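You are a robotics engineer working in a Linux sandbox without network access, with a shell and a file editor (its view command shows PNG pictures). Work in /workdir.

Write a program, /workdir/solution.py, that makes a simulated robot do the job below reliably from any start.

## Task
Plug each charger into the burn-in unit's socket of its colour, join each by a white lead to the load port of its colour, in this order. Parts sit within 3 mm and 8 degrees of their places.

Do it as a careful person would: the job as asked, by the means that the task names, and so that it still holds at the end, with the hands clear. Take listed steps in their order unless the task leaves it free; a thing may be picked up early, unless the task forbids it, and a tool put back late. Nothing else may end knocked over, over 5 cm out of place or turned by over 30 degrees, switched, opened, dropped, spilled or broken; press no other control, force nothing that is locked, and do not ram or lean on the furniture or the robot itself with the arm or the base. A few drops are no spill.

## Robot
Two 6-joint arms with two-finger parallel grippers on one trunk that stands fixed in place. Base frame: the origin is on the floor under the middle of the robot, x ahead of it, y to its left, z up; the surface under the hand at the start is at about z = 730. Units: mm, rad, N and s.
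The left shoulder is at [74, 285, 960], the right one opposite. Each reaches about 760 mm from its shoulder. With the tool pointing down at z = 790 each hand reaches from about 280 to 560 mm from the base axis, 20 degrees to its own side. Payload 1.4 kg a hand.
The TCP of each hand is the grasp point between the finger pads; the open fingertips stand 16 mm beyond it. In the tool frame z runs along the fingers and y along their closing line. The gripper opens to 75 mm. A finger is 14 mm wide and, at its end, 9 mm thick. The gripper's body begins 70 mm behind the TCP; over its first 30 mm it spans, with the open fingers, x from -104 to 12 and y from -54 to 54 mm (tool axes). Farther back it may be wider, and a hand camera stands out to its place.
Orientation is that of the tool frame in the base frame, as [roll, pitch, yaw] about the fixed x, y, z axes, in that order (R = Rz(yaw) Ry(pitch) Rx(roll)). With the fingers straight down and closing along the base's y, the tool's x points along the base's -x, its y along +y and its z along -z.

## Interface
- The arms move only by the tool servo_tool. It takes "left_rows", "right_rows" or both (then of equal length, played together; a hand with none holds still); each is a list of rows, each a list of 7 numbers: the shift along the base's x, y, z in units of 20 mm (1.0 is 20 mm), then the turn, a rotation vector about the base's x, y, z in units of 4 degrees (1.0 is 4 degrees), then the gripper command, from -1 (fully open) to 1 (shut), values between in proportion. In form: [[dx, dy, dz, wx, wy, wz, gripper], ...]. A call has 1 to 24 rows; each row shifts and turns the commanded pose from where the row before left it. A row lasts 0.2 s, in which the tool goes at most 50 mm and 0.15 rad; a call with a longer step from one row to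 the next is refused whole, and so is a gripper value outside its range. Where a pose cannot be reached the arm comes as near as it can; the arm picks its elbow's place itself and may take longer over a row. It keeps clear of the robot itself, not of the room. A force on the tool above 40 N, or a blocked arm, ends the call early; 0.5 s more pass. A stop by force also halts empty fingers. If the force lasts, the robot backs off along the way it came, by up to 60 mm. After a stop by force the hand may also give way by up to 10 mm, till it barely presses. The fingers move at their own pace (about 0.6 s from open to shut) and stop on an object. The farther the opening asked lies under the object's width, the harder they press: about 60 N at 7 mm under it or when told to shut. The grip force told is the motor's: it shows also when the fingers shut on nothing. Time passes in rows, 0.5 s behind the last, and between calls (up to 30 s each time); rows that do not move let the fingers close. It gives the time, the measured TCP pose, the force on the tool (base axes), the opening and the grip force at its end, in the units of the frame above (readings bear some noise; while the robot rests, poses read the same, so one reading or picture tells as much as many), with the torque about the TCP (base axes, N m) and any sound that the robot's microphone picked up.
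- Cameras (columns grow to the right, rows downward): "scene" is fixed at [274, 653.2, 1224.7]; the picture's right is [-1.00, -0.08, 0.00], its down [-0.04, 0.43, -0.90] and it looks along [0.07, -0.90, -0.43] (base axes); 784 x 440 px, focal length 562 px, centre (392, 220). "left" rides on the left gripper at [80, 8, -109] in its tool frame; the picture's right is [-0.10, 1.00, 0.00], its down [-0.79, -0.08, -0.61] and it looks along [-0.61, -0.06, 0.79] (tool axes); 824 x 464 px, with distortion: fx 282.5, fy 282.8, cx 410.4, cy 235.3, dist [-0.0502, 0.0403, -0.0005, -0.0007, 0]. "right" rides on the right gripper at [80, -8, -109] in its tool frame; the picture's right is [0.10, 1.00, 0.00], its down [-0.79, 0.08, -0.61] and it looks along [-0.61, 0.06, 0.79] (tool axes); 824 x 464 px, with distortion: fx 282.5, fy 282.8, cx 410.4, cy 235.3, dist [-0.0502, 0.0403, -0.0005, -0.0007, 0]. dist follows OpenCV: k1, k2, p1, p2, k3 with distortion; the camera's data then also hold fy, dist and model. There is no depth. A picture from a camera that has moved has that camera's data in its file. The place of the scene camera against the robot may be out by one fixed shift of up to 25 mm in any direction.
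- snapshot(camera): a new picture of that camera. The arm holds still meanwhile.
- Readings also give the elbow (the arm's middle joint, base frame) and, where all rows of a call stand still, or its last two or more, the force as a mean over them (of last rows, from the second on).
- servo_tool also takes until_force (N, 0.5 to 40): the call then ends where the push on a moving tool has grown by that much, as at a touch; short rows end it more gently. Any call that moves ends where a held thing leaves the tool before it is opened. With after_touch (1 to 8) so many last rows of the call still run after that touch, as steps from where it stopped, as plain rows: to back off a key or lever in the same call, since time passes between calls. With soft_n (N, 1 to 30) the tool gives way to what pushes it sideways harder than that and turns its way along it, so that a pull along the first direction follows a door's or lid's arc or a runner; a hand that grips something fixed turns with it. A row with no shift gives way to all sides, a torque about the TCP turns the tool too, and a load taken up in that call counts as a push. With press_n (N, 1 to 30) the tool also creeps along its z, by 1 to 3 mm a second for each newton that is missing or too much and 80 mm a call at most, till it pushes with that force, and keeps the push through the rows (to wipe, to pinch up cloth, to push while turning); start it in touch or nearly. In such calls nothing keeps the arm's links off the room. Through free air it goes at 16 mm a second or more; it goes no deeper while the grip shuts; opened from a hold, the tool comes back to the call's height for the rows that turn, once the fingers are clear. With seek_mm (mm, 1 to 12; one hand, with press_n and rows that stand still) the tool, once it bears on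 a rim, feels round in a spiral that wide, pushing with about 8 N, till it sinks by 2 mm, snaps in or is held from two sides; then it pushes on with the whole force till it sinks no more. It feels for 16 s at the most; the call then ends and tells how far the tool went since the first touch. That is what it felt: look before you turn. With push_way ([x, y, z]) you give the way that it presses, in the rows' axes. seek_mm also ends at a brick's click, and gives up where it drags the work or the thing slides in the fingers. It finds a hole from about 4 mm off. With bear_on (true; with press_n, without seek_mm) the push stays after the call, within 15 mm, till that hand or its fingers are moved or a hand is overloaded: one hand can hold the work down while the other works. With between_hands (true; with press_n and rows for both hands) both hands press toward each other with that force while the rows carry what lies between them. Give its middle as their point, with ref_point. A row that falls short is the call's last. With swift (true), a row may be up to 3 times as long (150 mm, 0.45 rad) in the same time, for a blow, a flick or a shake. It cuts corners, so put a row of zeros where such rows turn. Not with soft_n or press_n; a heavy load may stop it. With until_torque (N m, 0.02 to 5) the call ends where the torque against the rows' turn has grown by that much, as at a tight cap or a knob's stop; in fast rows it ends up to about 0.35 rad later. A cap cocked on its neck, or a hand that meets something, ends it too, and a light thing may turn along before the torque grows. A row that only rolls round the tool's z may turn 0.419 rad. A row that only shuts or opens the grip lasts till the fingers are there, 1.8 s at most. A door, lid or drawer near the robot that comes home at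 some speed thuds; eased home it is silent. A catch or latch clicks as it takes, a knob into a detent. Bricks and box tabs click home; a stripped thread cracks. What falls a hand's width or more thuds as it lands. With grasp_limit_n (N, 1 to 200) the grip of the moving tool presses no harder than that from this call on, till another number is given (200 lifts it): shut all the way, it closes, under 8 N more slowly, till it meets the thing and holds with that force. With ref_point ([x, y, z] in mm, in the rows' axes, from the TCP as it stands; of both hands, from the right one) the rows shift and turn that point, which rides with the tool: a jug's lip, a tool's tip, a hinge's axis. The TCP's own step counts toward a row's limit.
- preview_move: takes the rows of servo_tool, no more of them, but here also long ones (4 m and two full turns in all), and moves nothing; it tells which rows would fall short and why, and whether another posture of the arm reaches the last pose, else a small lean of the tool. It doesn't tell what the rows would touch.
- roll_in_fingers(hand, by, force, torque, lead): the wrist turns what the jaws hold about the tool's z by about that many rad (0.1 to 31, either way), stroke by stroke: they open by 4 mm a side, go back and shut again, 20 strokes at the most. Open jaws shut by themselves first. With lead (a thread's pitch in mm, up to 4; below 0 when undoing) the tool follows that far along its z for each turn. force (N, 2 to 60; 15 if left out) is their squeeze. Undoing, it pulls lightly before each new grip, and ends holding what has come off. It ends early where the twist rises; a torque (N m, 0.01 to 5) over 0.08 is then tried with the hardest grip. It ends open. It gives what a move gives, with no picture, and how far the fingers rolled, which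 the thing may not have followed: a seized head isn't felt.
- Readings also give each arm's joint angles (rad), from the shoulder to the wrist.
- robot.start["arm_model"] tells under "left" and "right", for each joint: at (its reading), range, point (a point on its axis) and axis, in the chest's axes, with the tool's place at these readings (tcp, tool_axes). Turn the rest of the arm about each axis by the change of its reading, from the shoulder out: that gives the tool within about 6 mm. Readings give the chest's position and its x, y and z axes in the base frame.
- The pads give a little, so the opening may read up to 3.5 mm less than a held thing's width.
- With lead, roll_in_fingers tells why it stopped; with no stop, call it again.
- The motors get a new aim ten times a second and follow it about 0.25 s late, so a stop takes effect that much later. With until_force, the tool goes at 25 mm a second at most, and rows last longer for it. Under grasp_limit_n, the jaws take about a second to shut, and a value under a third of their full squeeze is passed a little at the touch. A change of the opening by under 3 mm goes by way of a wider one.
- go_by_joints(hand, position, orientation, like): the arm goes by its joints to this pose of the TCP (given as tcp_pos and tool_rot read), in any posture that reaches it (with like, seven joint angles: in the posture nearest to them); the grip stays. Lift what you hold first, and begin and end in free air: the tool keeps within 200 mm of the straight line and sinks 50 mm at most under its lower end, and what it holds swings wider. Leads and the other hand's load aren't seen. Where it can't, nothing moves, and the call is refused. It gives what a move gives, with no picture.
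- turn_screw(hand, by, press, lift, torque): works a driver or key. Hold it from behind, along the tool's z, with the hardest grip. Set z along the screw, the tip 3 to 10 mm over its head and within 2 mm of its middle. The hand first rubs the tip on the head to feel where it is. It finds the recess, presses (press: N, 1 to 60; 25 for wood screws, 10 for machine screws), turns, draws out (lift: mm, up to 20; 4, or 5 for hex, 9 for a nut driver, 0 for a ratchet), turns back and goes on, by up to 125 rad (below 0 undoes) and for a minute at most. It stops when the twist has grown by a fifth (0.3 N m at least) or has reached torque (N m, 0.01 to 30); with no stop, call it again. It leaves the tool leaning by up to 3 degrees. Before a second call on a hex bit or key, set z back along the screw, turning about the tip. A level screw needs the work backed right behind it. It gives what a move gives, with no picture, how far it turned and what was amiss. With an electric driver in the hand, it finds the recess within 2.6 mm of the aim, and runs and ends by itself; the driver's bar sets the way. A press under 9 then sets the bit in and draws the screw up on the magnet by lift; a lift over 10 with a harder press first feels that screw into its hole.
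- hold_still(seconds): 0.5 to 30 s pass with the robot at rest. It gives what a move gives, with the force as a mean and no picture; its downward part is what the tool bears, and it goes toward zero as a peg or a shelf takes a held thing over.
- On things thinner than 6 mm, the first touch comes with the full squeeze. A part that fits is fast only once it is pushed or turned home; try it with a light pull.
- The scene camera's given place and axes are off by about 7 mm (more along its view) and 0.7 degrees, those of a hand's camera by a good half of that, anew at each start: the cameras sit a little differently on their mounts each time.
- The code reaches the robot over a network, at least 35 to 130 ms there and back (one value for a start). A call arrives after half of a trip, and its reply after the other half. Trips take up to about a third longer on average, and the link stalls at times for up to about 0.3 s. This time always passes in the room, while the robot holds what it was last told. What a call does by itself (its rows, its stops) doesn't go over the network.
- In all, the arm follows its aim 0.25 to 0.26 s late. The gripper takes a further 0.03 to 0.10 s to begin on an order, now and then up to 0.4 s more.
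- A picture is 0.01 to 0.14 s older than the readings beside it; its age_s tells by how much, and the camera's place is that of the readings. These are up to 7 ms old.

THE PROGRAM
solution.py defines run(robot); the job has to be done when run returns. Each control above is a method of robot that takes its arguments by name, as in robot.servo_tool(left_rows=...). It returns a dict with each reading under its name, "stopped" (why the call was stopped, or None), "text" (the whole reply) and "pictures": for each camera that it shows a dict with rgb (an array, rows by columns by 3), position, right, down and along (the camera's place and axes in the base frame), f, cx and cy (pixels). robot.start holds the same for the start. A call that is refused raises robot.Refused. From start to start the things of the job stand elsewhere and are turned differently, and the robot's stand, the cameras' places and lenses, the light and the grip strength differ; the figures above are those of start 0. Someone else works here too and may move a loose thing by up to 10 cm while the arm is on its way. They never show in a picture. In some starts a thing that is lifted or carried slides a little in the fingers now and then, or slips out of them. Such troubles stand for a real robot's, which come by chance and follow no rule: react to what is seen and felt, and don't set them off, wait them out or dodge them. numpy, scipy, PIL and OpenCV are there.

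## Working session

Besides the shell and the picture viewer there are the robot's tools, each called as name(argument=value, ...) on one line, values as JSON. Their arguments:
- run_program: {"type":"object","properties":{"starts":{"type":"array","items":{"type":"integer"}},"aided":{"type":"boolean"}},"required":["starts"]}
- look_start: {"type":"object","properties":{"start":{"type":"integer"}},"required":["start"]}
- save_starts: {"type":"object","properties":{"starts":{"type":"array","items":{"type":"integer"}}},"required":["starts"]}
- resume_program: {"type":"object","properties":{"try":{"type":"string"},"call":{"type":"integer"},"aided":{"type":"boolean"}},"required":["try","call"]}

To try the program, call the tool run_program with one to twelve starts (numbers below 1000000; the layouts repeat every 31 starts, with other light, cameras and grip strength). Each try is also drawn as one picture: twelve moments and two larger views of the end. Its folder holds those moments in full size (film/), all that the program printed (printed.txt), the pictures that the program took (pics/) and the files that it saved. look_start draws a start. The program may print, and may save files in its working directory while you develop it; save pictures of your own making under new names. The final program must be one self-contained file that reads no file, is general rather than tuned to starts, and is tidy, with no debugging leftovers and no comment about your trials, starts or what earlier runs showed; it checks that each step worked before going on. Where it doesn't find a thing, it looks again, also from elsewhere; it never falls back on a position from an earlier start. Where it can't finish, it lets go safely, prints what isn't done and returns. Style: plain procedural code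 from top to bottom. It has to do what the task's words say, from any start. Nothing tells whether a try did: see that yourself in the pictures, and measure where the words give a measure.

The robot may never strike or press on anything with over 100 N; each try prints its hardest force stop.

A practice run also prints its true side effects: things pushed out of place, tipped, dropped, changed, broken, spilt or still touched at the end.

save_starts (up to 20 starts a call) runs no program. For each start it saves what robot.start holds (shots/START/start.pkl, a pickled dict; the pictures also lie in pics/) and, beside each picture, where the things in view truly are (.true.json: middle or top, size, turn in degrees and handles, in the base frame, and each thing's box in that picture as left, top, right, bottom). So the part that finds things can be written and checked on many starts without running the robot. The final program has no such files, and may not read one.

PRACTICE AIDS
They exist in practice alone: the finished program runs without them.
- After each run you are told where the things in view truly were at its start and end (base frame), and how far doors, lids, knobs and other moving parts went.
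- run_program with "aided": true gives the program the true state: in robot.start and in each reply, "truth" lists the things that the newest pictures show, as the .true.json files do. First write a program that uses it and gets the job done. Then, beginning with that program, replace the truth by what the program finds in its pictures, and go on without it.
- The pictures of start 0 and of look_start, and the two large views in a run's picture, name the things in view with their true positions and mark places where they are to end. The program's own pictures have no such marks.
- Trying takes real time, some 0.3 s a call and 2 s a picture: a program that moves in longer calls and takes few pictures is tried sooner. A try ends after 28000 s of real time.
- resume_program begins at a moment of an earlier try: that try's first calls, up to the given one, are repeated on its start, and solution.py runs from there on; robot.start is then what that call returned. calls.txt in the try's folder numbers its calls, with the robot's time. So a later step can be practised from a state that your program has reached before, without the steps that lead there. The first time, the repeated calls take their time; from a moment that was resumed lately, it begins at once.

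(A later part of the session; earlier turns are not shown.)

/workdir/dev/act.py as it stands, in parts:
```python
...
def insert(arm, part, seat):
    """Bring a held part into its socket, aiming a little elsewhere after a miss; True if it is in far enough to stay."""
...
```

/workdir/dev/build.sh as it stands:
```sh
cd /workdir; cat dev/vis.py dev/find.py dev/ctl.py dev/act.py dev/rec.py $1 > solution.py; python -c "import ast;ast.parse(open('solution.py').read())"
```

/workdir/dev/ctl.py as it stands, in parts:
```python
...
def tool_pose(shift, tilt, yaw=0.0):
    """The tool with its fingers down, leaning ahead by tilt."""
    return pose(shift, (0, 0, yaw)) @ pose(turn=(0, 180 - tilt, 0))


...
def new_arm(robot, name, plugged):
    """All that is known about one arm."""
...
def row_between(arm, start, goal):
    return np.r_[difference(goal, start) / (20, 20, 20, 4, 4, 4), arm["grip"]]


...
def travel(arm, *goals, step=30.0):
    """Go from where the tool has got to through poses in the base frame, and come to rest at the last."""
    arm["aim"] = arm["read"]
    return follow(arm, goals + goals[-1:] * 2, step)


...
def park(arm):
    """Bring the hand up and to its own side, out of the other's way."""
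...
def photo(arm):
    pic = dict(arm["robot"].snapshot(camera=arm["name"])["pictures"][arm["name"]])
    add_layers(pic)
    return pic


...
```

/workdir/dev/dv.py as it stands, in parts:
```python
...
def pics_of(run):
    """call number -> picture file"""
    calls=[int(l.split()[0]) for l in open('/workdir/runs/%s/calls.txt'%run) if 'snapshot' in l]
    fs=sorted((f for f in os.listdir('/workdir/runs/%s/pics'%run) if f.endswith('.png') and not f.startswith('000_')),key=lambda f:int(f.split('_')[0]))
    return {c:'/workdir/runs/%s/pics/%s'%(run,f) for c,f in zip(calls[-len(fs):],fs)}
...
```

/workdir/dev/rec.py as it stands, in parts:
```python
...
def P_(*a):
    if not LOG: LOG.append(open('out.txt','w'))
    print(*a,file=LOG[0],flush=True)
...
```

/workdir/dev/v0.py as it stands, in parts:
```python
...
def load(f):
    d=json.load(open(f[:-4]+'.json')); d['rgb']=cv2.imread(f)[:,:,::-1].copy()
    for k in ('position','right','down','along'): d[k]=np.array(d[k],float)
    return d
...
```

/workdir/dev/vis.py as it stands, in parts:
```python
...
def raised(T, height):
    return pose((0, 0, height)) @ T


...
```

```bash
cd /workdir && cat > dev/t60.py <<'E'
import json,glob,numpy as np
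for s in list(range(0,51)):
    things={}
    for f in glob.glob('shots/%d/pics/*.true.json'%s):
        d=json.load(open(f)); d=d if isinstance(d,list) else d.get('things',d)
        for t in d: things[(t['name'],tuple(np.round(t.get('centre',t.get('top',[0,0,0])))))]=t
    if s==26: 
        for k,t in things.items(): print({a:b for a,b in t.items() if a!='box'})
    u=[k[1] for k in things if 'unit' in k[0] or 'burn' in k[0]]
    px=sorted(int(k[1][0]) for k in things if 'plug' in k[0])
    print(s,[tuple(map(int,a)) for a in u[:1]],px)
E
python dev/t60.py
```

```text
0 [] [379, 393, 393, 393, 401, 457, 463]
1 [] [315, 317, 342, 355, 358, 358, 372]
2 [] [392, 398, 403, 405, 408, 415, 416]
3 [] [385, 391, 409, 410, 417, 420, 421]
4 [] [309, 311, 317, 321, 338, 358, 375]
5 [] [354, 355, 373, 388, 395, 399, 403]
6 [] [388, 398, 405, 407, 416, 438, 443]
7 [] [319, 329, 337, 343, 344, 349, 361]
8 [] [385, 392, 393, 409, 414, 499, 501]
9 [] [324, 336, 369, 379, 382, 401, 402]
10 [] [376, 380, 398, 420, 431, 471, 488]
11 [] [375, 376, 384, 386, 390, 405, 436]
12 [] [369, 376, 379, 386, 396, 408, 410]
13 [] [320, 333, 345, 346, 372, 373, 455]
14 [] [342, 353, 364, 400, 411, 425, 433]
15 [] [392, 400, 412, 423, 428, 492, 506]
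16 [] [356, 364, 411, 418, 418, 434, 435]
17 [] [332, 347, 369, 381, 397, 412, 422]
18 [] [370, 382, 385, 415, 420, 430, 444]
19 [] [394, 401, 403, 405, 417, 421, 446]
20 [] [368, 371, 373, 397, 401, 410, 410]
21 [] [377, 381, 391, 395, 413, 502, 517]
22 [] [364, 371, 391, 399, 401, 410, 411]
23 [] [362, 378, 380, 385, 387, 393, 398]
24 [] [358, 369, 384, 386, 388, 388, 393]
25 [] [374, 379, 384, 391, 394, 398, 413]
{'name': 'yellow charger', 'centre': [397.0, -144.0, 740.0], 'size': [38.0, 20.0, 60.0], 'yaw': -110.0, 'tilt': 90, 'foot_top_z': [730.0, 750.0]}
{'name': 'blue charger', 'centre': [421.0, -297.0, 740.0], 'size': [38.0, 20.0, 60.0], 'yaw': -92.0, 'tilt': 90, 'foot_top_z': [730.0, 750.0]}
{'name': 'orange charger', 'centre': [418.0, 88.0, 740.0], 'size': [38.0, 20.0, 60.0], 'yaw': -101.0, 'tilt': 90, 'foot_top_z': [730.0, 750.0]}
{'name': 'purple charger', 'centre': [395.0, -67.0, 740.0], 'size': [38.0, 20.0, 60.0], 'yaw': -94.0, 'tilt': 90, 'foot_top_z': [730.0, 750.0]}
{'name': 'pink charger', 'centre': [417.0, -211.0, 740.0], 'size': [38.0, 20.0, 60.0], 'yaw': -81.0, 'tilt': 90, 'foot_top_z': [730.0, 750.0]}
{'name': 'white lead', 'centre': [211.0, 62.0, 733.0], 'corners': [[269.0, 86.0, 735.0], [168.0, 74.0, 732.0], [169.0, 41.0, 732.0], [271.0, 44.0, 735.0]], 'top_z': 735.0}
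{'name': 'wide usb plug', 'centre': [289.0, 87.0, 735.0], 'size': [17.0, 11.0, 45.0], 'yaw': -87.0, 'tilt': 90, 'foot_top_z': [730.0, 741.0]}
{'name': 'narrow usb plug', 'centre': [290.0, 45.0, 735.0], 'size': [13.0, 10.0, 42.0], 'yaw': -87.0, 'tilt': 90, 'foot_top_z': [730.0, 740.0]}
{'name': 'white lead', 'centre': [241.0, -71.0, 733.0], 'corners': [[280.0, -22.0, 735.0], [197.0, -81.0, 732.0], [215.0, -109.0, 732.0], [302.0, -57.0, 735.0]], 'top_z': 735.0}
{'name': 'wide usb plug', 'centre': [298.0, -11.0, 735.0], 'size': [17.0, 11.0, 45.0], 'yaw': -58.0, 'tilt': 90, 'foot_top_z': [730.0, 741.0]}
{'name': 'narrow usb plug', 'centre': [319.0, -47.0, 735.0], 'size': [13.0, 10.0, 42.0], 'yaw': -58.0, 'tilt': 90, 'foot_top_z': [730.0, 740.0]}
{'name': 'white lead', 'centre': [195.0, -135.0, 733.0], 'corners': [[153.0, -115.0, 732.0], [149.0, -145.0, 732.0], [248.0, -167.0, 735.0], [257.0, -126.0, 735.0]], 'top_z': 735.0}
{'name': 'wide usb plug', 'centre': [277.0, -130.0, 735.0], 'size': [17.0, 11.0, 45.0], 'yaw': -102.0, 'tilt': 90, 'foot_top_z': [730.0, 741.0]}
{'name': 'narrow usb plug', 'centre': [267.0, -171.0, 735.0], 'size': [13.0, 10.0, 42.0], 'yaw': -102.0, 'tilt': 90, 'foot_top_z': [730.0, 740.0]}
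{'name': 'white lead', 'centre': [226.0, -256.0, 733.0], 'corners': [[283.0, -229.0, 735.0], [183.0, -246.0, 732.0], [185.0, -279.0, 732.0], [287.0, -271.0, 735.0]], 'top_z': 735.0}
{'name': 'wide usb plug', 'centre': [303.0, -227.0, 735.0], 'size': [17.0, 11.0, 45.0], 'yaw': -85.0, 'tilt': 90, 'foot_top_z': [730.0, 741.0]}
26 [] [267, 277, 289, 290, 298, 303, 319]
27 [] [326, 333, 333, 347, 382, 446, 450]
28 [] [365, 385, 393, 395, 402, 403, 418]
29 [] [364, 382, 389, 416, 417, 499, 512]
30 [] [305, 308, 339, 371, 382, 470, 486]
31 [] [379, 393, 393, 393, 401, 457, 463]
32 [] [315, 317, 342, 355, 358, 358, 372]
33 [] [392, 398, 403, 405, 408, 415, 416]
34 [] [385, 391, 409, 410, 417, 420, 421]
35 [] [309, 311, 317, 321, 338, 358, 375]
36 [] [354, 355, 373, 388, 395, 399, 403]
37 [] [388, 398, 405, 407, 416, 438, 443]
38 [] [319, 329, 337, 343, 344, 349, 361]
39 [] [385, 392, 393, 409, 414, 499, 501]
40 [] [324, 336, 369, 379, 382, 401, 402]
41 [] [376, 380, 398, 420, 431, 471, 488]
42 [] [375, 376, 384, 386, 390, 405, 436]
43 [] [369, 376, 379, 386, 396, 408, 410]
44 [] [320, 333, 345, 346, 372, 373, 455]
45 [] [342, 353, 364, 400, 411, 425, 433]
46 [] [392, 400, 412, 423, 428, 492, 506]
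47 [] [356, 364, 411, 418, 418, 434, 435]
48 [] [332, 347, 369, 381, 397, 412, 422]
49 [] [370, 382, 385, 415, 420, 430, 444]
50 [] [394, 401, 403, 405, 417, 421, 446]
```

View /workdir/runs/022_start26/film/03_594s.png

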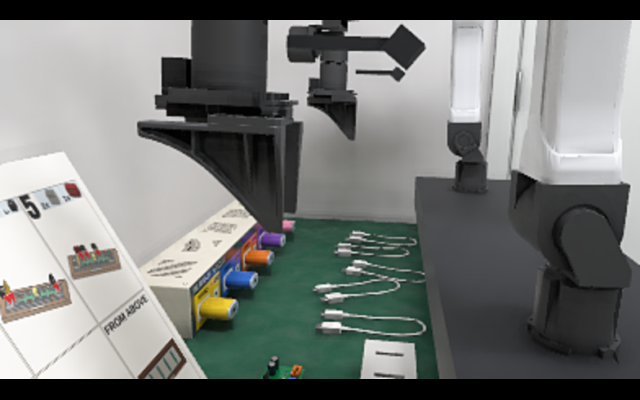

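```bash
cd /workdir && cat > dev/x_reach.py <<'E'

def work(robot):
    plugged = {}
    arms = {name: new_arm(robot, name, plugged) for name in ("left", "right")}
    arms["left"]["other"], arms["right"]["other"] = arms["right"], arms["left"]
    for arm in arms.values(): park(arm)
    def pv(arm,*poses):
        poses=[arm['read']]+list(poses)
        rows=[row_between(arm,a,b).tolist() for a,b in zip(poses,poses[1:])]
        try: t=robot.preview_move(**{arm['name']+'_rows':rows})['text']
        except robot.Refused as e: t='REFUSED '+str(e)
        return ' | '.join(l for l in t.split('\n') if not l.startswith(('left_','right_','chest','right joints','left joints','time_s')))
    arm=arms['right']
    for y in (-270,-130,20):
        for tilt in (40,20,0,-20):
            for x in (360,330,300,280,260,240):
                T=tool_pose((x,y,740),tilt)
                P_(y,tilt,x,pv(arm,raised(T,110),raised(T,45),T)[:330])
    for yaw in (-90,-60,60,90):
        for y in (-270,-130,20):
            for x in (300,260):
                T=tool_pose((x,y,740),20,yaw)
                P_('yaw',yaw,y,x,pv(arm,raised(T,110),raised(T,45),T)[:330])
    travel(arm,tool_pose((330,-250,900),0))
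    photo(arm)
    travel(arm,tool_pose((330,-250,900),30,80))
    photo(arm)
    travel(arm,tool_pose((330,-250,830),50,90))
    photo(arm)
    travel(arm,tool_pose((330,-250,900),0))
E
bash dev/build.sh dev/x_reach.py
```

```text
(no output)
```

run_program(starts=[26], aided=true)

```text
start 26: the program ran to its end; ended at 30 s after 105 calls; force stops 0; side effects: none; picture: runs/024_start26/film.png
truly, at the start (base frame, mm): yellow charger middle [397.0, -144.0, 740.0], turned -110.0 degrees; blue charger middle [421.0, -297.0, 740.0], turned -92.0 degrees; orange charger middle [418.0, 88.0, 740.0], turned -101.0 degrees; purple charger middle [395.0, -67.0, 740.0], turned -94.0 degrees; pink charger middle [417.0, -211.0, 740.0], turned -81.0 degrees; white lead middle [211.0, 62.0, 733.0]; wide usb plug middle [289.0, 87.0, 735.0], turned -87.0 degrees; narrow usb plug middle [290.0, 45.0, 735.0], turned -87.0 degrees; white lead middle [241.0, -71.0, 733.0]; wide usb plug middle [298.0, -11.0, 735.0], turned -58.0 degrees; narrow usb plug middle [319.0, -47.0, 735.0], turned -58.0 degrees; white lead middle [195.0, -135.0, 733.0]; wide usb plug middle [277.0, -130.0, 735.0], turned -102.0 degrees; narrow usb plug middle [267.0, -171.0, 735.0], turned -102.0 degrees; white lead middle [226.0, -256.0, 733.0]; wide usb plug middle [303.0, -227.0, 735.0], turned -85.0 degrees
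truly, at the end (base frame, mm): yellow charger middle [397.0, -144.0, 740.0], turned -110.0 degrees; blue charger middle [421.0, -297.0, 740.0], turned -92.0 degrees; orange charger middle [418.0, 88.0, 740.0], turned -101.0 degrees; purple charger middle [395.0, -67.0, 740.0], turned -94.0 degrees; pink charger middle [417.0, -211.0, 740.0], turned -81.0 degrees; white lead middle [211.0, 62.0, 733.0]; wide usb plug middle [289.0, 87.0, 735.0], turned -87.0 degrees; narrow usb plug middle [290.0, 45.0, 735.0], turned -87.0 degrees; white lead middle [241.0, -71.0, 733.0]; wide usb plug middle [298.0, -11.0, 735.0], turned -58.0 degrees; narrow usb plug middle [319.0, -47.0, 735.0], turned -58.0 degrees; white lead middle [195.0, -135.0, 733.0]; wide usb plug middle [277.0, -130.0, 735.0], turned -102.0 degrees; narrow usb plug middle [267.0, -171.0, 735.0], turned -102.0 degrees; white lead middle [226.0, -256.0, 733.0]; wide usb plug middle [303.0, -227.0, 735.0], turned -85.0 degrees
```

```bash
cd /workdir && cp dev/old/solution22.py solution.py; cut -c1-330 runs/024_start26/out.txt; ls runs/024_start26/pics
```

```text
-270 40 360 every row is in reach
-270 40 330 every row is in reach
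-270 40 300 right hand would fall short: row 2, 3 (row 2: the arm would meet the robot's body; short by 53.0 mm and 0.0 rad; another posture of the arm reaches the last pose)
-270 40 280 right hand would fall short: row 2, 3 (row 2: the arm would meet the robot's body; short by 54.0 mm and 0.0 rad; no clear posture reaches the last pose from here; it does with the tool turned by [-0.401, 0.0, -0.332] rad about the base axes)
-270 40 260 right hand would fall short: row 1, 2, 3 (row 1: the arm would meet the robot's body; short by 49.0 mm and 0.244 rad; no clear posture reaches the last pose from here)
-270 40 240 right hand would fall short: row 1, 2, 3 (row 1: the arm would meet the robot's body; short by 64.0 mm and 0.297 rad; no clear posture reaches the last pose from here)
-270 20 360 every row is in reach
-270 20 330 every row is in reach
-270 20 300 right hand would fall short: row 3 (row 3: the arm would meet the robot's body; short by 42.0 mm and 0.0 rad; no clear posture reaches the last pose from here; it does with the tool turned by [-0.244, 0.0, -0.087] rad about the base axes)
-270 20 280 right hand would fall short: row 2, 3 (row 2: the arm would meet the robot's body; short by 8.0 mm and 0.0 rad; no clear posture reaches the last pose from here; it does with the tool turned by [0.0, 0.262, 0.0] rad about the base axes)
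-270 20 260 right hand would fall short: row 2, 3 (row 2: the arm would meet the robot's body; short by 8.0 mm and 0.0 rad; no clear posture reaches the last pose from here; it does with the tool turned by [0.0, 0.524, 0.0] rad about the base axes)
-270 20 240 right hand would fall short: row 1, 2, 3 (row 1: the arm would meet the robot's body; short by 36.0 mm and 0.087 rad; no clear posture reaches the last pose from here; it does with the tool turned by [0.0, 0.524, 0.0] rad about the base axes)
-270 0 360 every row is in reach
-270 0 330 every row is in reach
-270 0 300 every row is in reach
-270 0 280 every row is in reach
-270 0 260 right hand would fall short: row 3 (row 3: the arm would meet the robot's body; short by 7.0 mm and 0.0 rad; no clear posture reaches the last pose from here; it does with the tool turned by [-0.192, 0.192, 0.0] rad about the base axes)
-270 0 240 right hand would fall short: row 3 (row 3: the arm would meet the robot's body; short by 17.0 mm and 0.0 rad; no clear posture reaches the last pose from here; it does with the tool turned by [-0.192, 0.192, 0.0] rad about the base axes)
-270 -20 360 every row is in reach
-270 -20 330 every row is in reach
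-270 -20 300 every row is in reach
-270 -20 280 every row is in reach
-270 -20 260 every row is in reach
-270 -20 240 every row is in reach
-130 40 360 every row is in reach
-130 40 330 every row is in reach
-130 40 300 right hand would fall short: row 2, 3 (row 2: the arm would meet the robot's body; short by 54.0 mm and 0.0 rad; another posture of the arm reaches the last pose)
-130 40 280 right hand would fall short: row 2, 3 (row 2: the arm would meet the robot's body; short by 54.0 mm and 0.0 rad; no clear posture reaches the last pose from here; it does with the tool turned by [-0.401, 0.0, -0.332] rad about the base axes)
-130 40 260 right hand would fall short: row 2, 3 (row 2: the arm would meet the robot's body; short by 54.0 mm and 0.0 rad; no clear posture reaches the last pose from here)
-130 40 240 right hand would fall short: row 2, 3 (row 2: the arm would meet the robot's body; short by 54.0 mm and 0.0 rad; no clear posture reaches the last pose from here)
-130 20 360 every row is in reach
-130 20 330 every row is in reach
-130 20 300 right hand would fall short: row 3 (row 3: the arm would meet the robot's body; short by 42.0 mm and 0.0 rad; no clear posture reaches the last pose from here; it does with the tool turned by [-0.244, 0.0, -0.087] rad about the base axes)
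-130 20 280 right hand would fall short: row 2, 3 (row 2: the arm would meet the robot's body; short by 8.0 mm and 0.0 rad; no clear posture reaches the last pose from here; it does with the tool turned by [0.0, 0.262, 0.0] rad about the base axes)
-130 20 260 right hand would fall short: row 2, 3 (row 2: the arm would meet the robot's body; short by 8.0 mm and 0.0 rad; no clear posture reaches the last pose from here; it does with the tool turned by [0.0, 0.524, 0.0] rad about the base axes)
-130 20 240 right hand would fall short: row 2, 3 (row 2: the arm would meet the robot's body; short by 8.0 mm and 0.0 rad; no clear posture reaches the last pose from here; it does with the tool turned by [0.0, 0.524, 0.0] rad about the base axes)
-130 0 360 every row is in reach
-130 0 330 every row is in reach
-130 0 300 every row is in reach
-130 0 280 every row is in reach
-130 0 260 right hand would fall short: row 3 (row 3: the arm would meet the robot's body; short by 4.0 mm and 0.0 rad; no clear posture reaches the last pose from here; it does with the tool turned by [-0.192, 0.192, 0.0] rad about the base axes)
-130 0 240 right hand would fall short: row 3 (row 3: the arm would meet the robot's body; short by 17.0 mm and 0.0 rad; no clear posture reaches the last pose from here; it does with the tool turned by [-0.192, 0.192, 0.0] rad about the base axes)
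-130 -20 360 every row is in reach
-130 -20 330 every row is in reach
-130 -20 300 every row is in reach
-130 -20 280 every row is in reach
-130 -20 260 every row is in reach
-130 -20 240 every row is in reach
20 40 360 every row is in reach
20 40 330 every row is in reach
20 40 300 right hand would fall short: row 2, 3 (row 2: the arm would meet the robot's body; short by 53.0 mm and 0.0 rad; another posture of the arm reaches the last pose)
20 40 280 right hand would fall short: row 2, 3 (row 2: the arm would meet the robot's body; short by 53.0 mm and 0.0 rad; no clear posture reaches the last pose from here; it does with the tool turned by [-0.401, 0.0, -0.332] rad about the base axes)
20 40 260 right hand would fall short: row 2, 3 (row 2: the arm would meet the robot's body; short by 53.0 mm and 0.0 rad; no clear posture reaches the last pose from here)
20 40 240 right hand would fall short: row 2, 3 (row 2: the arm would meet the robot's body; short by 53.0 mm and 0.0 rad; no clear posture reaches the last pose from here)
20 20 360 every row is in reach
20 20 330 every row is in reach
20 20 300 right hand would fall short: row 3 (row 3: the arm would meet the robot's body; short by 41.0 mm and 0.0 rad; no clear posture reaches the last pose from here; it does with the tool turned by [-0.244, 0.0, -0.087] rad about the base axes)
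20 20 280 right hand would fall short: row 2, 3 (row 2: the arm would meet the robot's body; short by 8.0 mm and 0.0 rad; no clear posture reaches the last pose from here; it does with the tool turned by [0.0, 0.262, 0.0] rad about the base axes)
20 20 260 right hand would fall short: row 2, 3 (row 2: the arm would meet the robot's body; short by 8.0 mm and 0.0 rad; no clear posture reaches the last pose from here; it does with the tool turned by [0.0, 0.524, 0.0] rad about the base axes)
20 20 240 right hand would fall short: row 2, 3 (row 2: the arm would meet the robot's body; short by 8.0 mm and 0.0 rad; no clear posture reaches the last pose from here; it does with the tool turned by [0.0, 0.524, 0.0] rad about the base axes)
20 0 360 every row is in reach
20 0 330 every row is in reach
20 0 300 every row is in reach
20 0 280 every row is in reach
20 0 260 right hand would fall short: row 3 (row 3: the arm would meet the robot's body; short by 6.0 mm and 0.0 rad; no clear posture reaches the last pose from here; it does with the tool turned by [-0.192, 0.192, 0.0] rad about the base axes)
20 0 240 right hand would fall short: row 3 (row 3: the arm would meet the robot's body; short by 15.0 mm and 0.0 rad; no clear posture reaches the last pose from here; it does with the tool turned by [-0.192, 0.192, 0.0] rad about the base axes)
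20 -20 360 right hand would fall short: row 1, 2 (row 1: joint 4 at its end (1 is at the shoulder); short by 29.0 mm and 0.035 rad; another posture of the arm reaches the last pose)
20 -20 330 every row is in reach
20 -20 300 every row is in reach
20 -20 280 every row is in reach
20 -20 260 every row is in reach
20 -20 240 every row is in reach
yaw -90 -270 300 every row is in reach
yaw -90 -270 260 every row is in reach
yaw -90 -130 300 right hand would fall short: row 1, 2, 3 (row 1: joint 6 at its end (1 is at the shoulder); short by 19.0 mm and 0.122 rad; no clear posture reaches the last pose from here; it does with the tool turned by [0.367, 0.349, -0.122] rad about the base axes)
yaw -90 -130 260 right hand would fall short: row 1, 2, 3 (row 1: joint 6 at its end (1 is at the shoulder); short by 26.0 mm and 0.175 rad; no clear posture reaches the last pose from here; it does with the tool turned by [0.367, 0.349, -0.122] rad about the base axes)
yaw -90 20 300 right hand would fall short: row 1, 2, 3 (row 1: joint 6 at its end (1 is at the shoulder); short by 76.0 mm and 0.332 rad; no clear posture reaches the last pose from here)
yaw -90 20 260 right hand would fall short: row 1, 2, 3 (row 1: joint 6 at its end (1 is at the shoulder); short by 86.0 mm and 0.384 rad; no clear posture reaches the last pose from here)
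yaw -60 -270 300 every row is in reach
yaw -60 -270 260 every row is in reach
yaw -60 -130 300 every row is in reach
yaw -60 -130 260 every row is in reach
yaw -60 20 300 every row is in reach
yaw -60 20 260 right hand would fall short: row 1, 2, 3 (row 1: joint 6 at its end (1 is at the shoulder); short by 11.0 mm and 0.035 rad; no clear posture reaches the last pose from here; it does with the tool turned by [0.07, 0.244, -0.07] rad about the base axes)
yaw 60 -270 300 every row is in reach
yaw 60 -270 260 every row is in reach
yaw 60 -130 300 every row is in reach
yaw 60 -130 260 every row is in reach
yaw 60 20 300 every row is in reach
yaw 60 20 260 every row is in reach
yaw 90 -270 300 every row is in reach
yaw 90 -270 260 every row is in reach
yaw 90 -130 300 every row is in reach
yaw 90 -130 260 every row is in reach
yaw 90 20 300 every row is in reach
yaw 90 20 260 every row is in reach
END 105 29.7
000_left.json
000_left.png
000_right.json
000_right.png
000_scene.json
000_scene.png
103_right.json
103_right.png
106_right.json
106_right.png
108_right.json
108_right.png
```

```bash
cd /workdir && python -c "
import cv2,numpy as np
a=[cv2.imread('runs/024_start26/pics/%s_right.png'%n)[::-1,::-1] for n in (103,106,108)]
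a.append(cv2.resize(cv2.imread('runs/024_start26/pics/000_scene.png'),(824,464)))
cv2.imwrite('dev/m.png',(255*(np.vstack([np.hstack(a[:2]),np.hstack(a[2:])])/255.)**0.7).astype('u1'))"
```

```text
(no output)
```

View /workdir/dev/m.png

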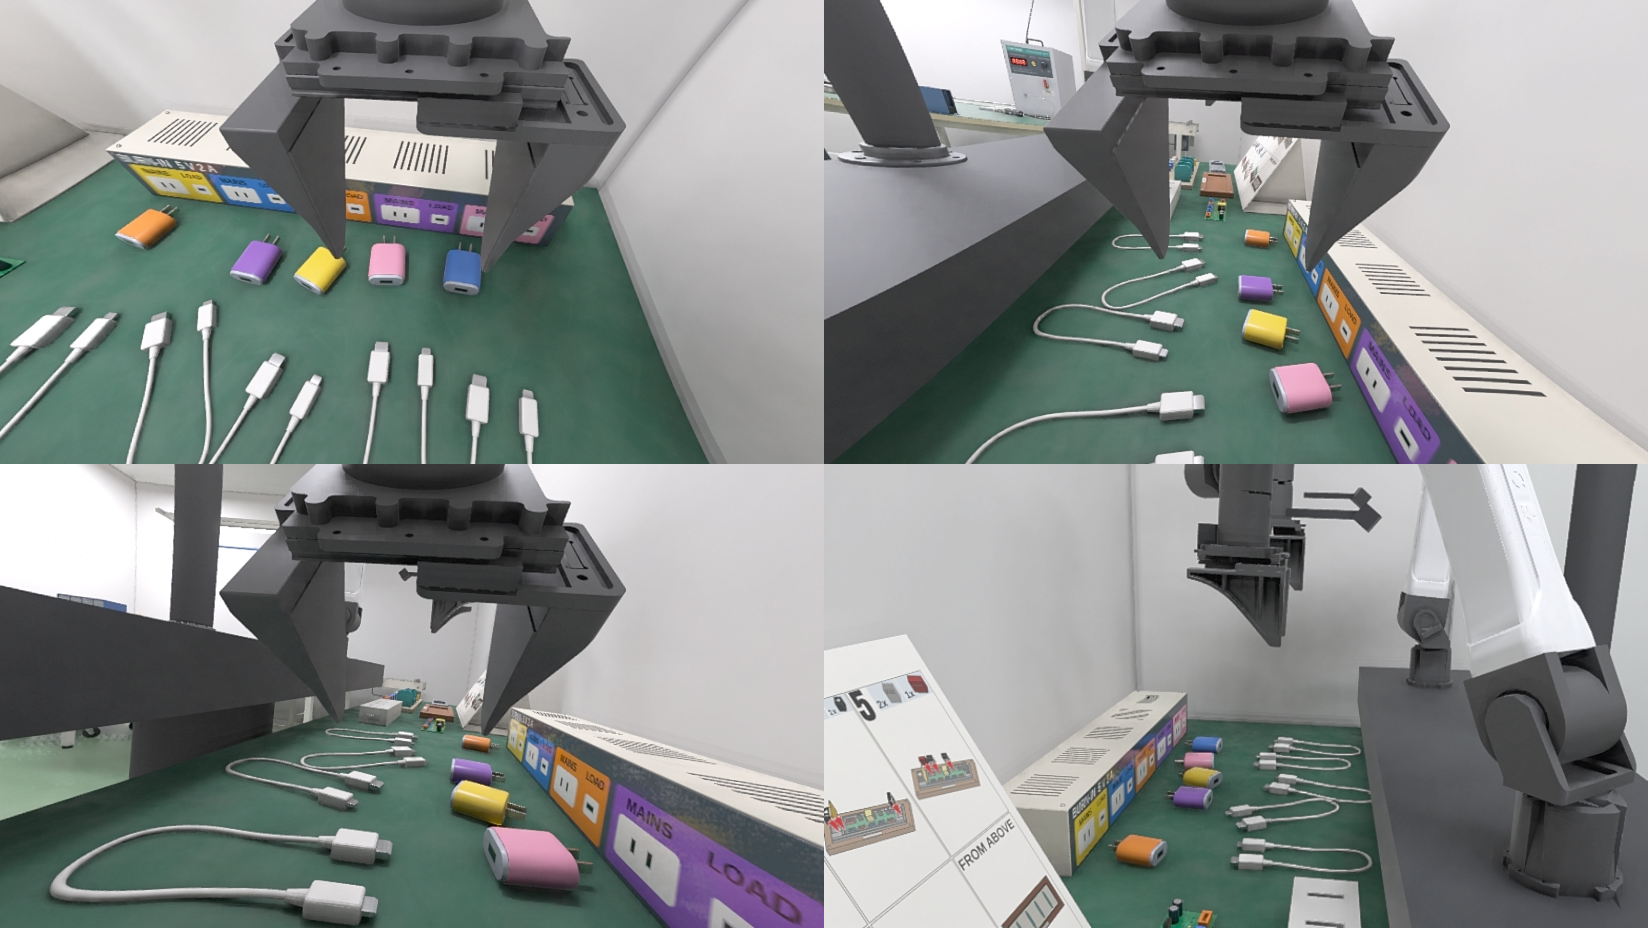

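View /workdir/runs/022_start30/film.png

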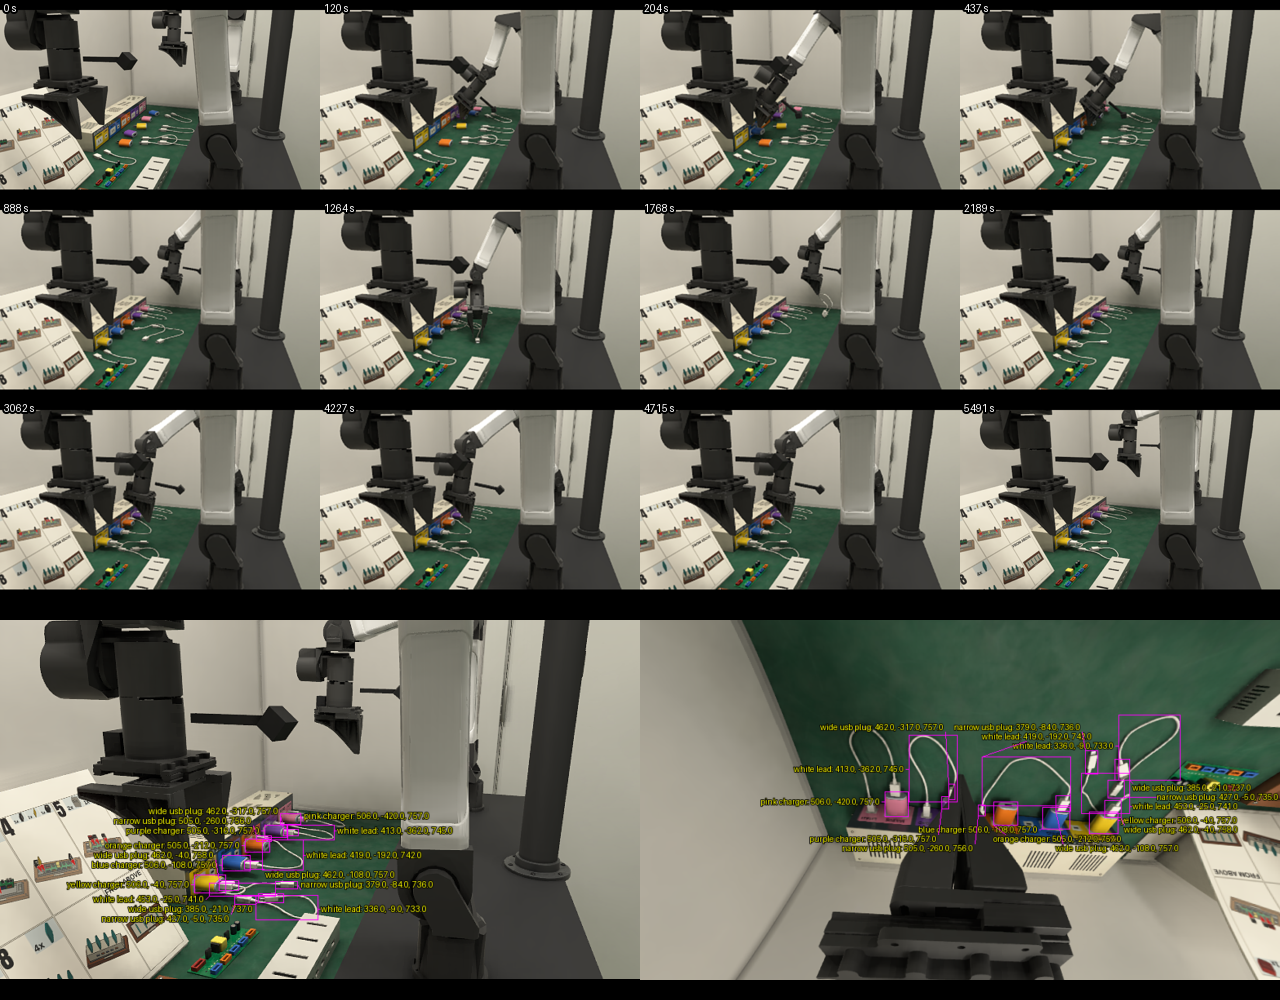

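```bash
cd /workdir && cat dev/pv.py dev/tv.py dev/t54.py; wc -l runs/022_start30/calls.txt; cat > dev/t61.py <<'E'
import sys
exec(open('/workdir/dev/dv.py').read())
run=sys.argv[1]; P=pics_of(run); T={int(l.split()[0]):float(l.split()[1]) for l in open('/workdir/runs/%s/calls.txt'%run)}
out=[]
for c,f in P.items():
    d=json.load(open(f[:-4]+'.json'))
    if d['position'][2]>930 and 'right' in f: out.append('%d(%ds,y%d)'%(c,T[c],d['position'][1]))
print(' '.join(out[:int(sys.argv[2])]))
E
python dev/t61.py 022_start30 130
```

```text
import sys; sys.path.insert(0,'/workdir/dev')
exec(open('/workdir/dev/dv.py').read())
# usage: pv.py mode cols run:call,call ...   mode: full | hand
mode,cols=sys.argv[1],int(sys.argv[2]); ims=[]
for a in sys.argv[3:]:
    run,calls=a.split(':'); P=pics_of(run)
    for c in calls.split(','):
        c=int(c); c=min(P,key=lambda k:abs(k-c)); im=cv2.imread(P[c])
        im=(255*(im/255.)**0.75).astype('u1')
        if mode=='hand': im=cv2.resize(im[110:330,290:530],None,fx=2,fy=2,interpolation=cv2.INTER_CUBIC)
        if mode=='zoom': im=cv2.resize(im[160:290,340:480],None,fx=3.4,fy=3.4,interpolation=cv2.INTER_CUBIC)
        im=im[::-1,::-1].copy(); cv2.putText(im,'%s:%d'%(run[4:],c),(4,14),0,0.5,(0,255,255),1); ims.append(im)
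while len(ims)%cols: ims.append(ims[0]*0)
cv2.imwrite('/workdir/dev/m.png',np.vstack([np.hstack(ims[k:k+cols]) for k in range(0,len(ims),cols)]))
import sys
exec(open('/workdir/dev/dv.py').read())
run=sys.argv[1]; ims=[]
for n in map(int,sys.argv[2].split(',')):
    T=table_of(run,n)
    acc=np.zeros(MAP_X.shape+(3,)); w=np.zeros(MAP_X.shape)
    for p in T['pics']:
        seen=top_view(p,p['clear'],4)>0.5
        d=np.linalg.norm(MAP_POINTS-p['camera'][:2,3],axis=2)
        ww=seen*np.exp(-d/12.)
        acc+=np.dstack([top_view(p,p['rgb'][...,k],4) for k in (2,1,0)])*ww[...,None]; w+=ww
    im=(255*(np.clip(acc/np.maximum(w,1e-30)[...,None],0,255)/255)**0.7).astype('u1')
    im=cv2.resize(im,None,fx=2,fy=2)
    for t in T['lying']+T['plugged']:
        c=apply(t['pose'],box_of(t['kind']))[:,:2]
        cv2.polylines(im,[cv2.convexHull(np.int32((c-MAP_CORNER)[:,::-1]*2))],True,(0,0,255) if t['kind']=='wide' else (255,255,0),1)
    im=im[::-1,::-1][:660,280:1560].copy(); im=cv2.resize(im,None,fx=0.6,fy=0.6,interpolation=cv2.INTER_AREA); cv2.putText(im,'#%d'%n,(5,20),0,0.7,(0,255,255),2); ims.append(im)
while len(ims)%2: ims.append(0*ims[0])
cv2.imwrite('/workdir/dev/m.png',np.vstack([np.hstack(ims[i:i+2]) for i in range(0,len(ims),2)]))
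import sys,re
exec(open('/workdir/dev/dv.py').read())
show=lambda t:''
for a in sys.argv[1:]:
    run,ns=a.split(':')
    for n in map(int,ns.split(',')):
        T=table_of(run,n); P_=lambda *a:None
        T2=read_table(T['pics'],[],T['plugged']); P_=print
        print(run,n,'sure',len(T2['lying']),'doubtful',[(six(t['pose'])[[0,1,5]].round().tolist(),round(float(t['merit']),2)) for t in T2['doubtful']])
        for p in T['plugged']:
            if p['kind']!='charger' and sum(q['colour']==p['colour'] for q in T['plugged'])==2:
                e=other_end(T2,p,'wide' if p['kind']=='narrow' else 'narrow'); print('   ->',p['colour'],p['kind'],e and (e['kind'],six(e['pose'])[[0,1,5]].round()))
1806 runs/022_start30/calls.txt
8(19s,y-128) 10(22s,y-321) 29(71s,y-130) 31(74s,y-327) 63(142s,y-128) 65(144s,y-327) 95(208s,y-127) 97(210s,y-325) 129(292s,y-130) 131(294s,y-325) 150(335s,y-129) 152(338s,y-326) 180(395s,y-125) 182(398s,y-330) 212(451s,y-127) 214(453s,y-326) 240(502s,y-129) 242(504s,y-328) 268(584s,y-129) 270(587s,y-327) 289(626s,y-128) 291(628s,y-328) 321(692s,y-129) 323(695s,y-326) 351(777s,y-128) 353(779s,y-326) 373(824s,y-127) 375(827s,y-328) 384(853s,y-29) 386(855s,y-124) 388(858s,y-220) 390(860s,y-327) 392(862s,y-437) 412(918s,y-29) 414(920s,y-126) 416(922s,y-219) 418(924s,y-330) 420(926s,y-438) 469(1026s,y-130) 471(1028s,y-326) 489(1088s,y-113) 491(1091s,y-326) 515(1157s,y-27) 517(1159s,y-126) 519(1161s,y-218) 521(1163s,y-327) 523(1165s,y-436) 547(1242s,y-128) 549(1245s,y-325) 581(1319s,y-127) 583(1322s,y-326) 609(1376s,y-126) 611(1379s,y-328) 637(1441s,y-26) 639(1443s,y-126) 641(1446s,y-218) 643(1448s,y-329) 645(1450s,y-438) 654(1484s,y-28) 656(1486s,y-126) 658(1488s,y-218) 660(1490s,y-327) 662(1492s,y-437) 695(1550s,y-27) 697(1552s,y-126) 699(1554s,y-219)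 701(1556s,y-328) 703(1558s,y-437) 705(1592s,y-29) 707(1594s,y-126) 709(1596s,y-219) 711(1598s,y-327) 713(1600s,y-438) 715(1634s,y-29) 717(1636s,y-125) 719(1638s,y-218) 721(1640s,y-328) 723(1642s,y-439) 725(1676s,y-27) 727(1678s,y-125) 729(1680s,y-219) 731(1682s,y-327) 733(1684s,y-438) 744(1729s,y-27) 746(1731s,y-126) 748(1733s,y-218) 750(1735s,y-329) 752(1737s,y-438) 765(1792s,y-26) 767(1794s,y-125) 769(1796s,y-218) 771(1798s,y-327) 773(1800s,y-438) 775(1833s,y-28) 777(1835s,y-127) 779(1837s,y-217) 781(1839s,y-327) 783(1841s,y-439) 785(1868s,y-29) 787(1870s,y-124) 789(1872s,y-219) 791(1874s,y-329) 793(1876s,y-438) 806(1919s,y-29) 808(1921s,y-123) 810(1923s,y-219) 812(1925s,y-328) 814(1927s,y-437) 851(1976s,y-129) 853(1978s,y-329) 888(2023s,y-122) 890(2025s,y-330) 921(2086s,y-127) 923(2089s,y-327) 936(2126s,y-130) 938(2129s,y-328) 948(2155s,y-32) 950(2157s,y-125) 952(2159s,y-217) 954(2161s,y-328) 956(2163s,y-438) 982(2228s,y-26) 984(2230s,y-128) 986(2231s,y-218) 988(2233s,y-327) 990(2235s,y-438) 992(2266s,y-30) 994(2268s,y-126) 996(2270s,y-217) 998(2272s,y-327)
```

```bash
cd /workdir && cat > dev/pw.py <<'E'
import sys; sys.path.insert(0,'/workdir/dev')
exec(open('/workdir/dev/dv.py').read())
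# survey crops: pw.py cols run:calls
cols=int(sys.argv[1]); ims=[]
for a in sys.argv[2:]:
    run,calls=a.split(':'); P=pics_of(run)
    for c in calls.split(','):
        c=int(c); c=min(P,key=lambda k:abs(k-c)); im=cv2.imread(P[c])
        im=(255*(im[:280,140:690]/255.)**0.75).astype('u1')
        im=im[::-1,::-1].copy(); cv2.putText(im,'%s:%d'%(run[4:],c),(4,14),0,0.5,(0,255,255),1); ims.append(im)
while len(ims)%cols: ims.append(ims[0]*0)
cv2.imwrite('/workdir/dev/m.png',np.vstack([np.hstack(ims[k:k+cols]) for k in range(0,len(ims),cols)]))
E
python dev/pw.py 3 022_start30:8,10,388,469,489,519,547,581,609,641,658,699,748,769,810
```

```text
(no output)
```

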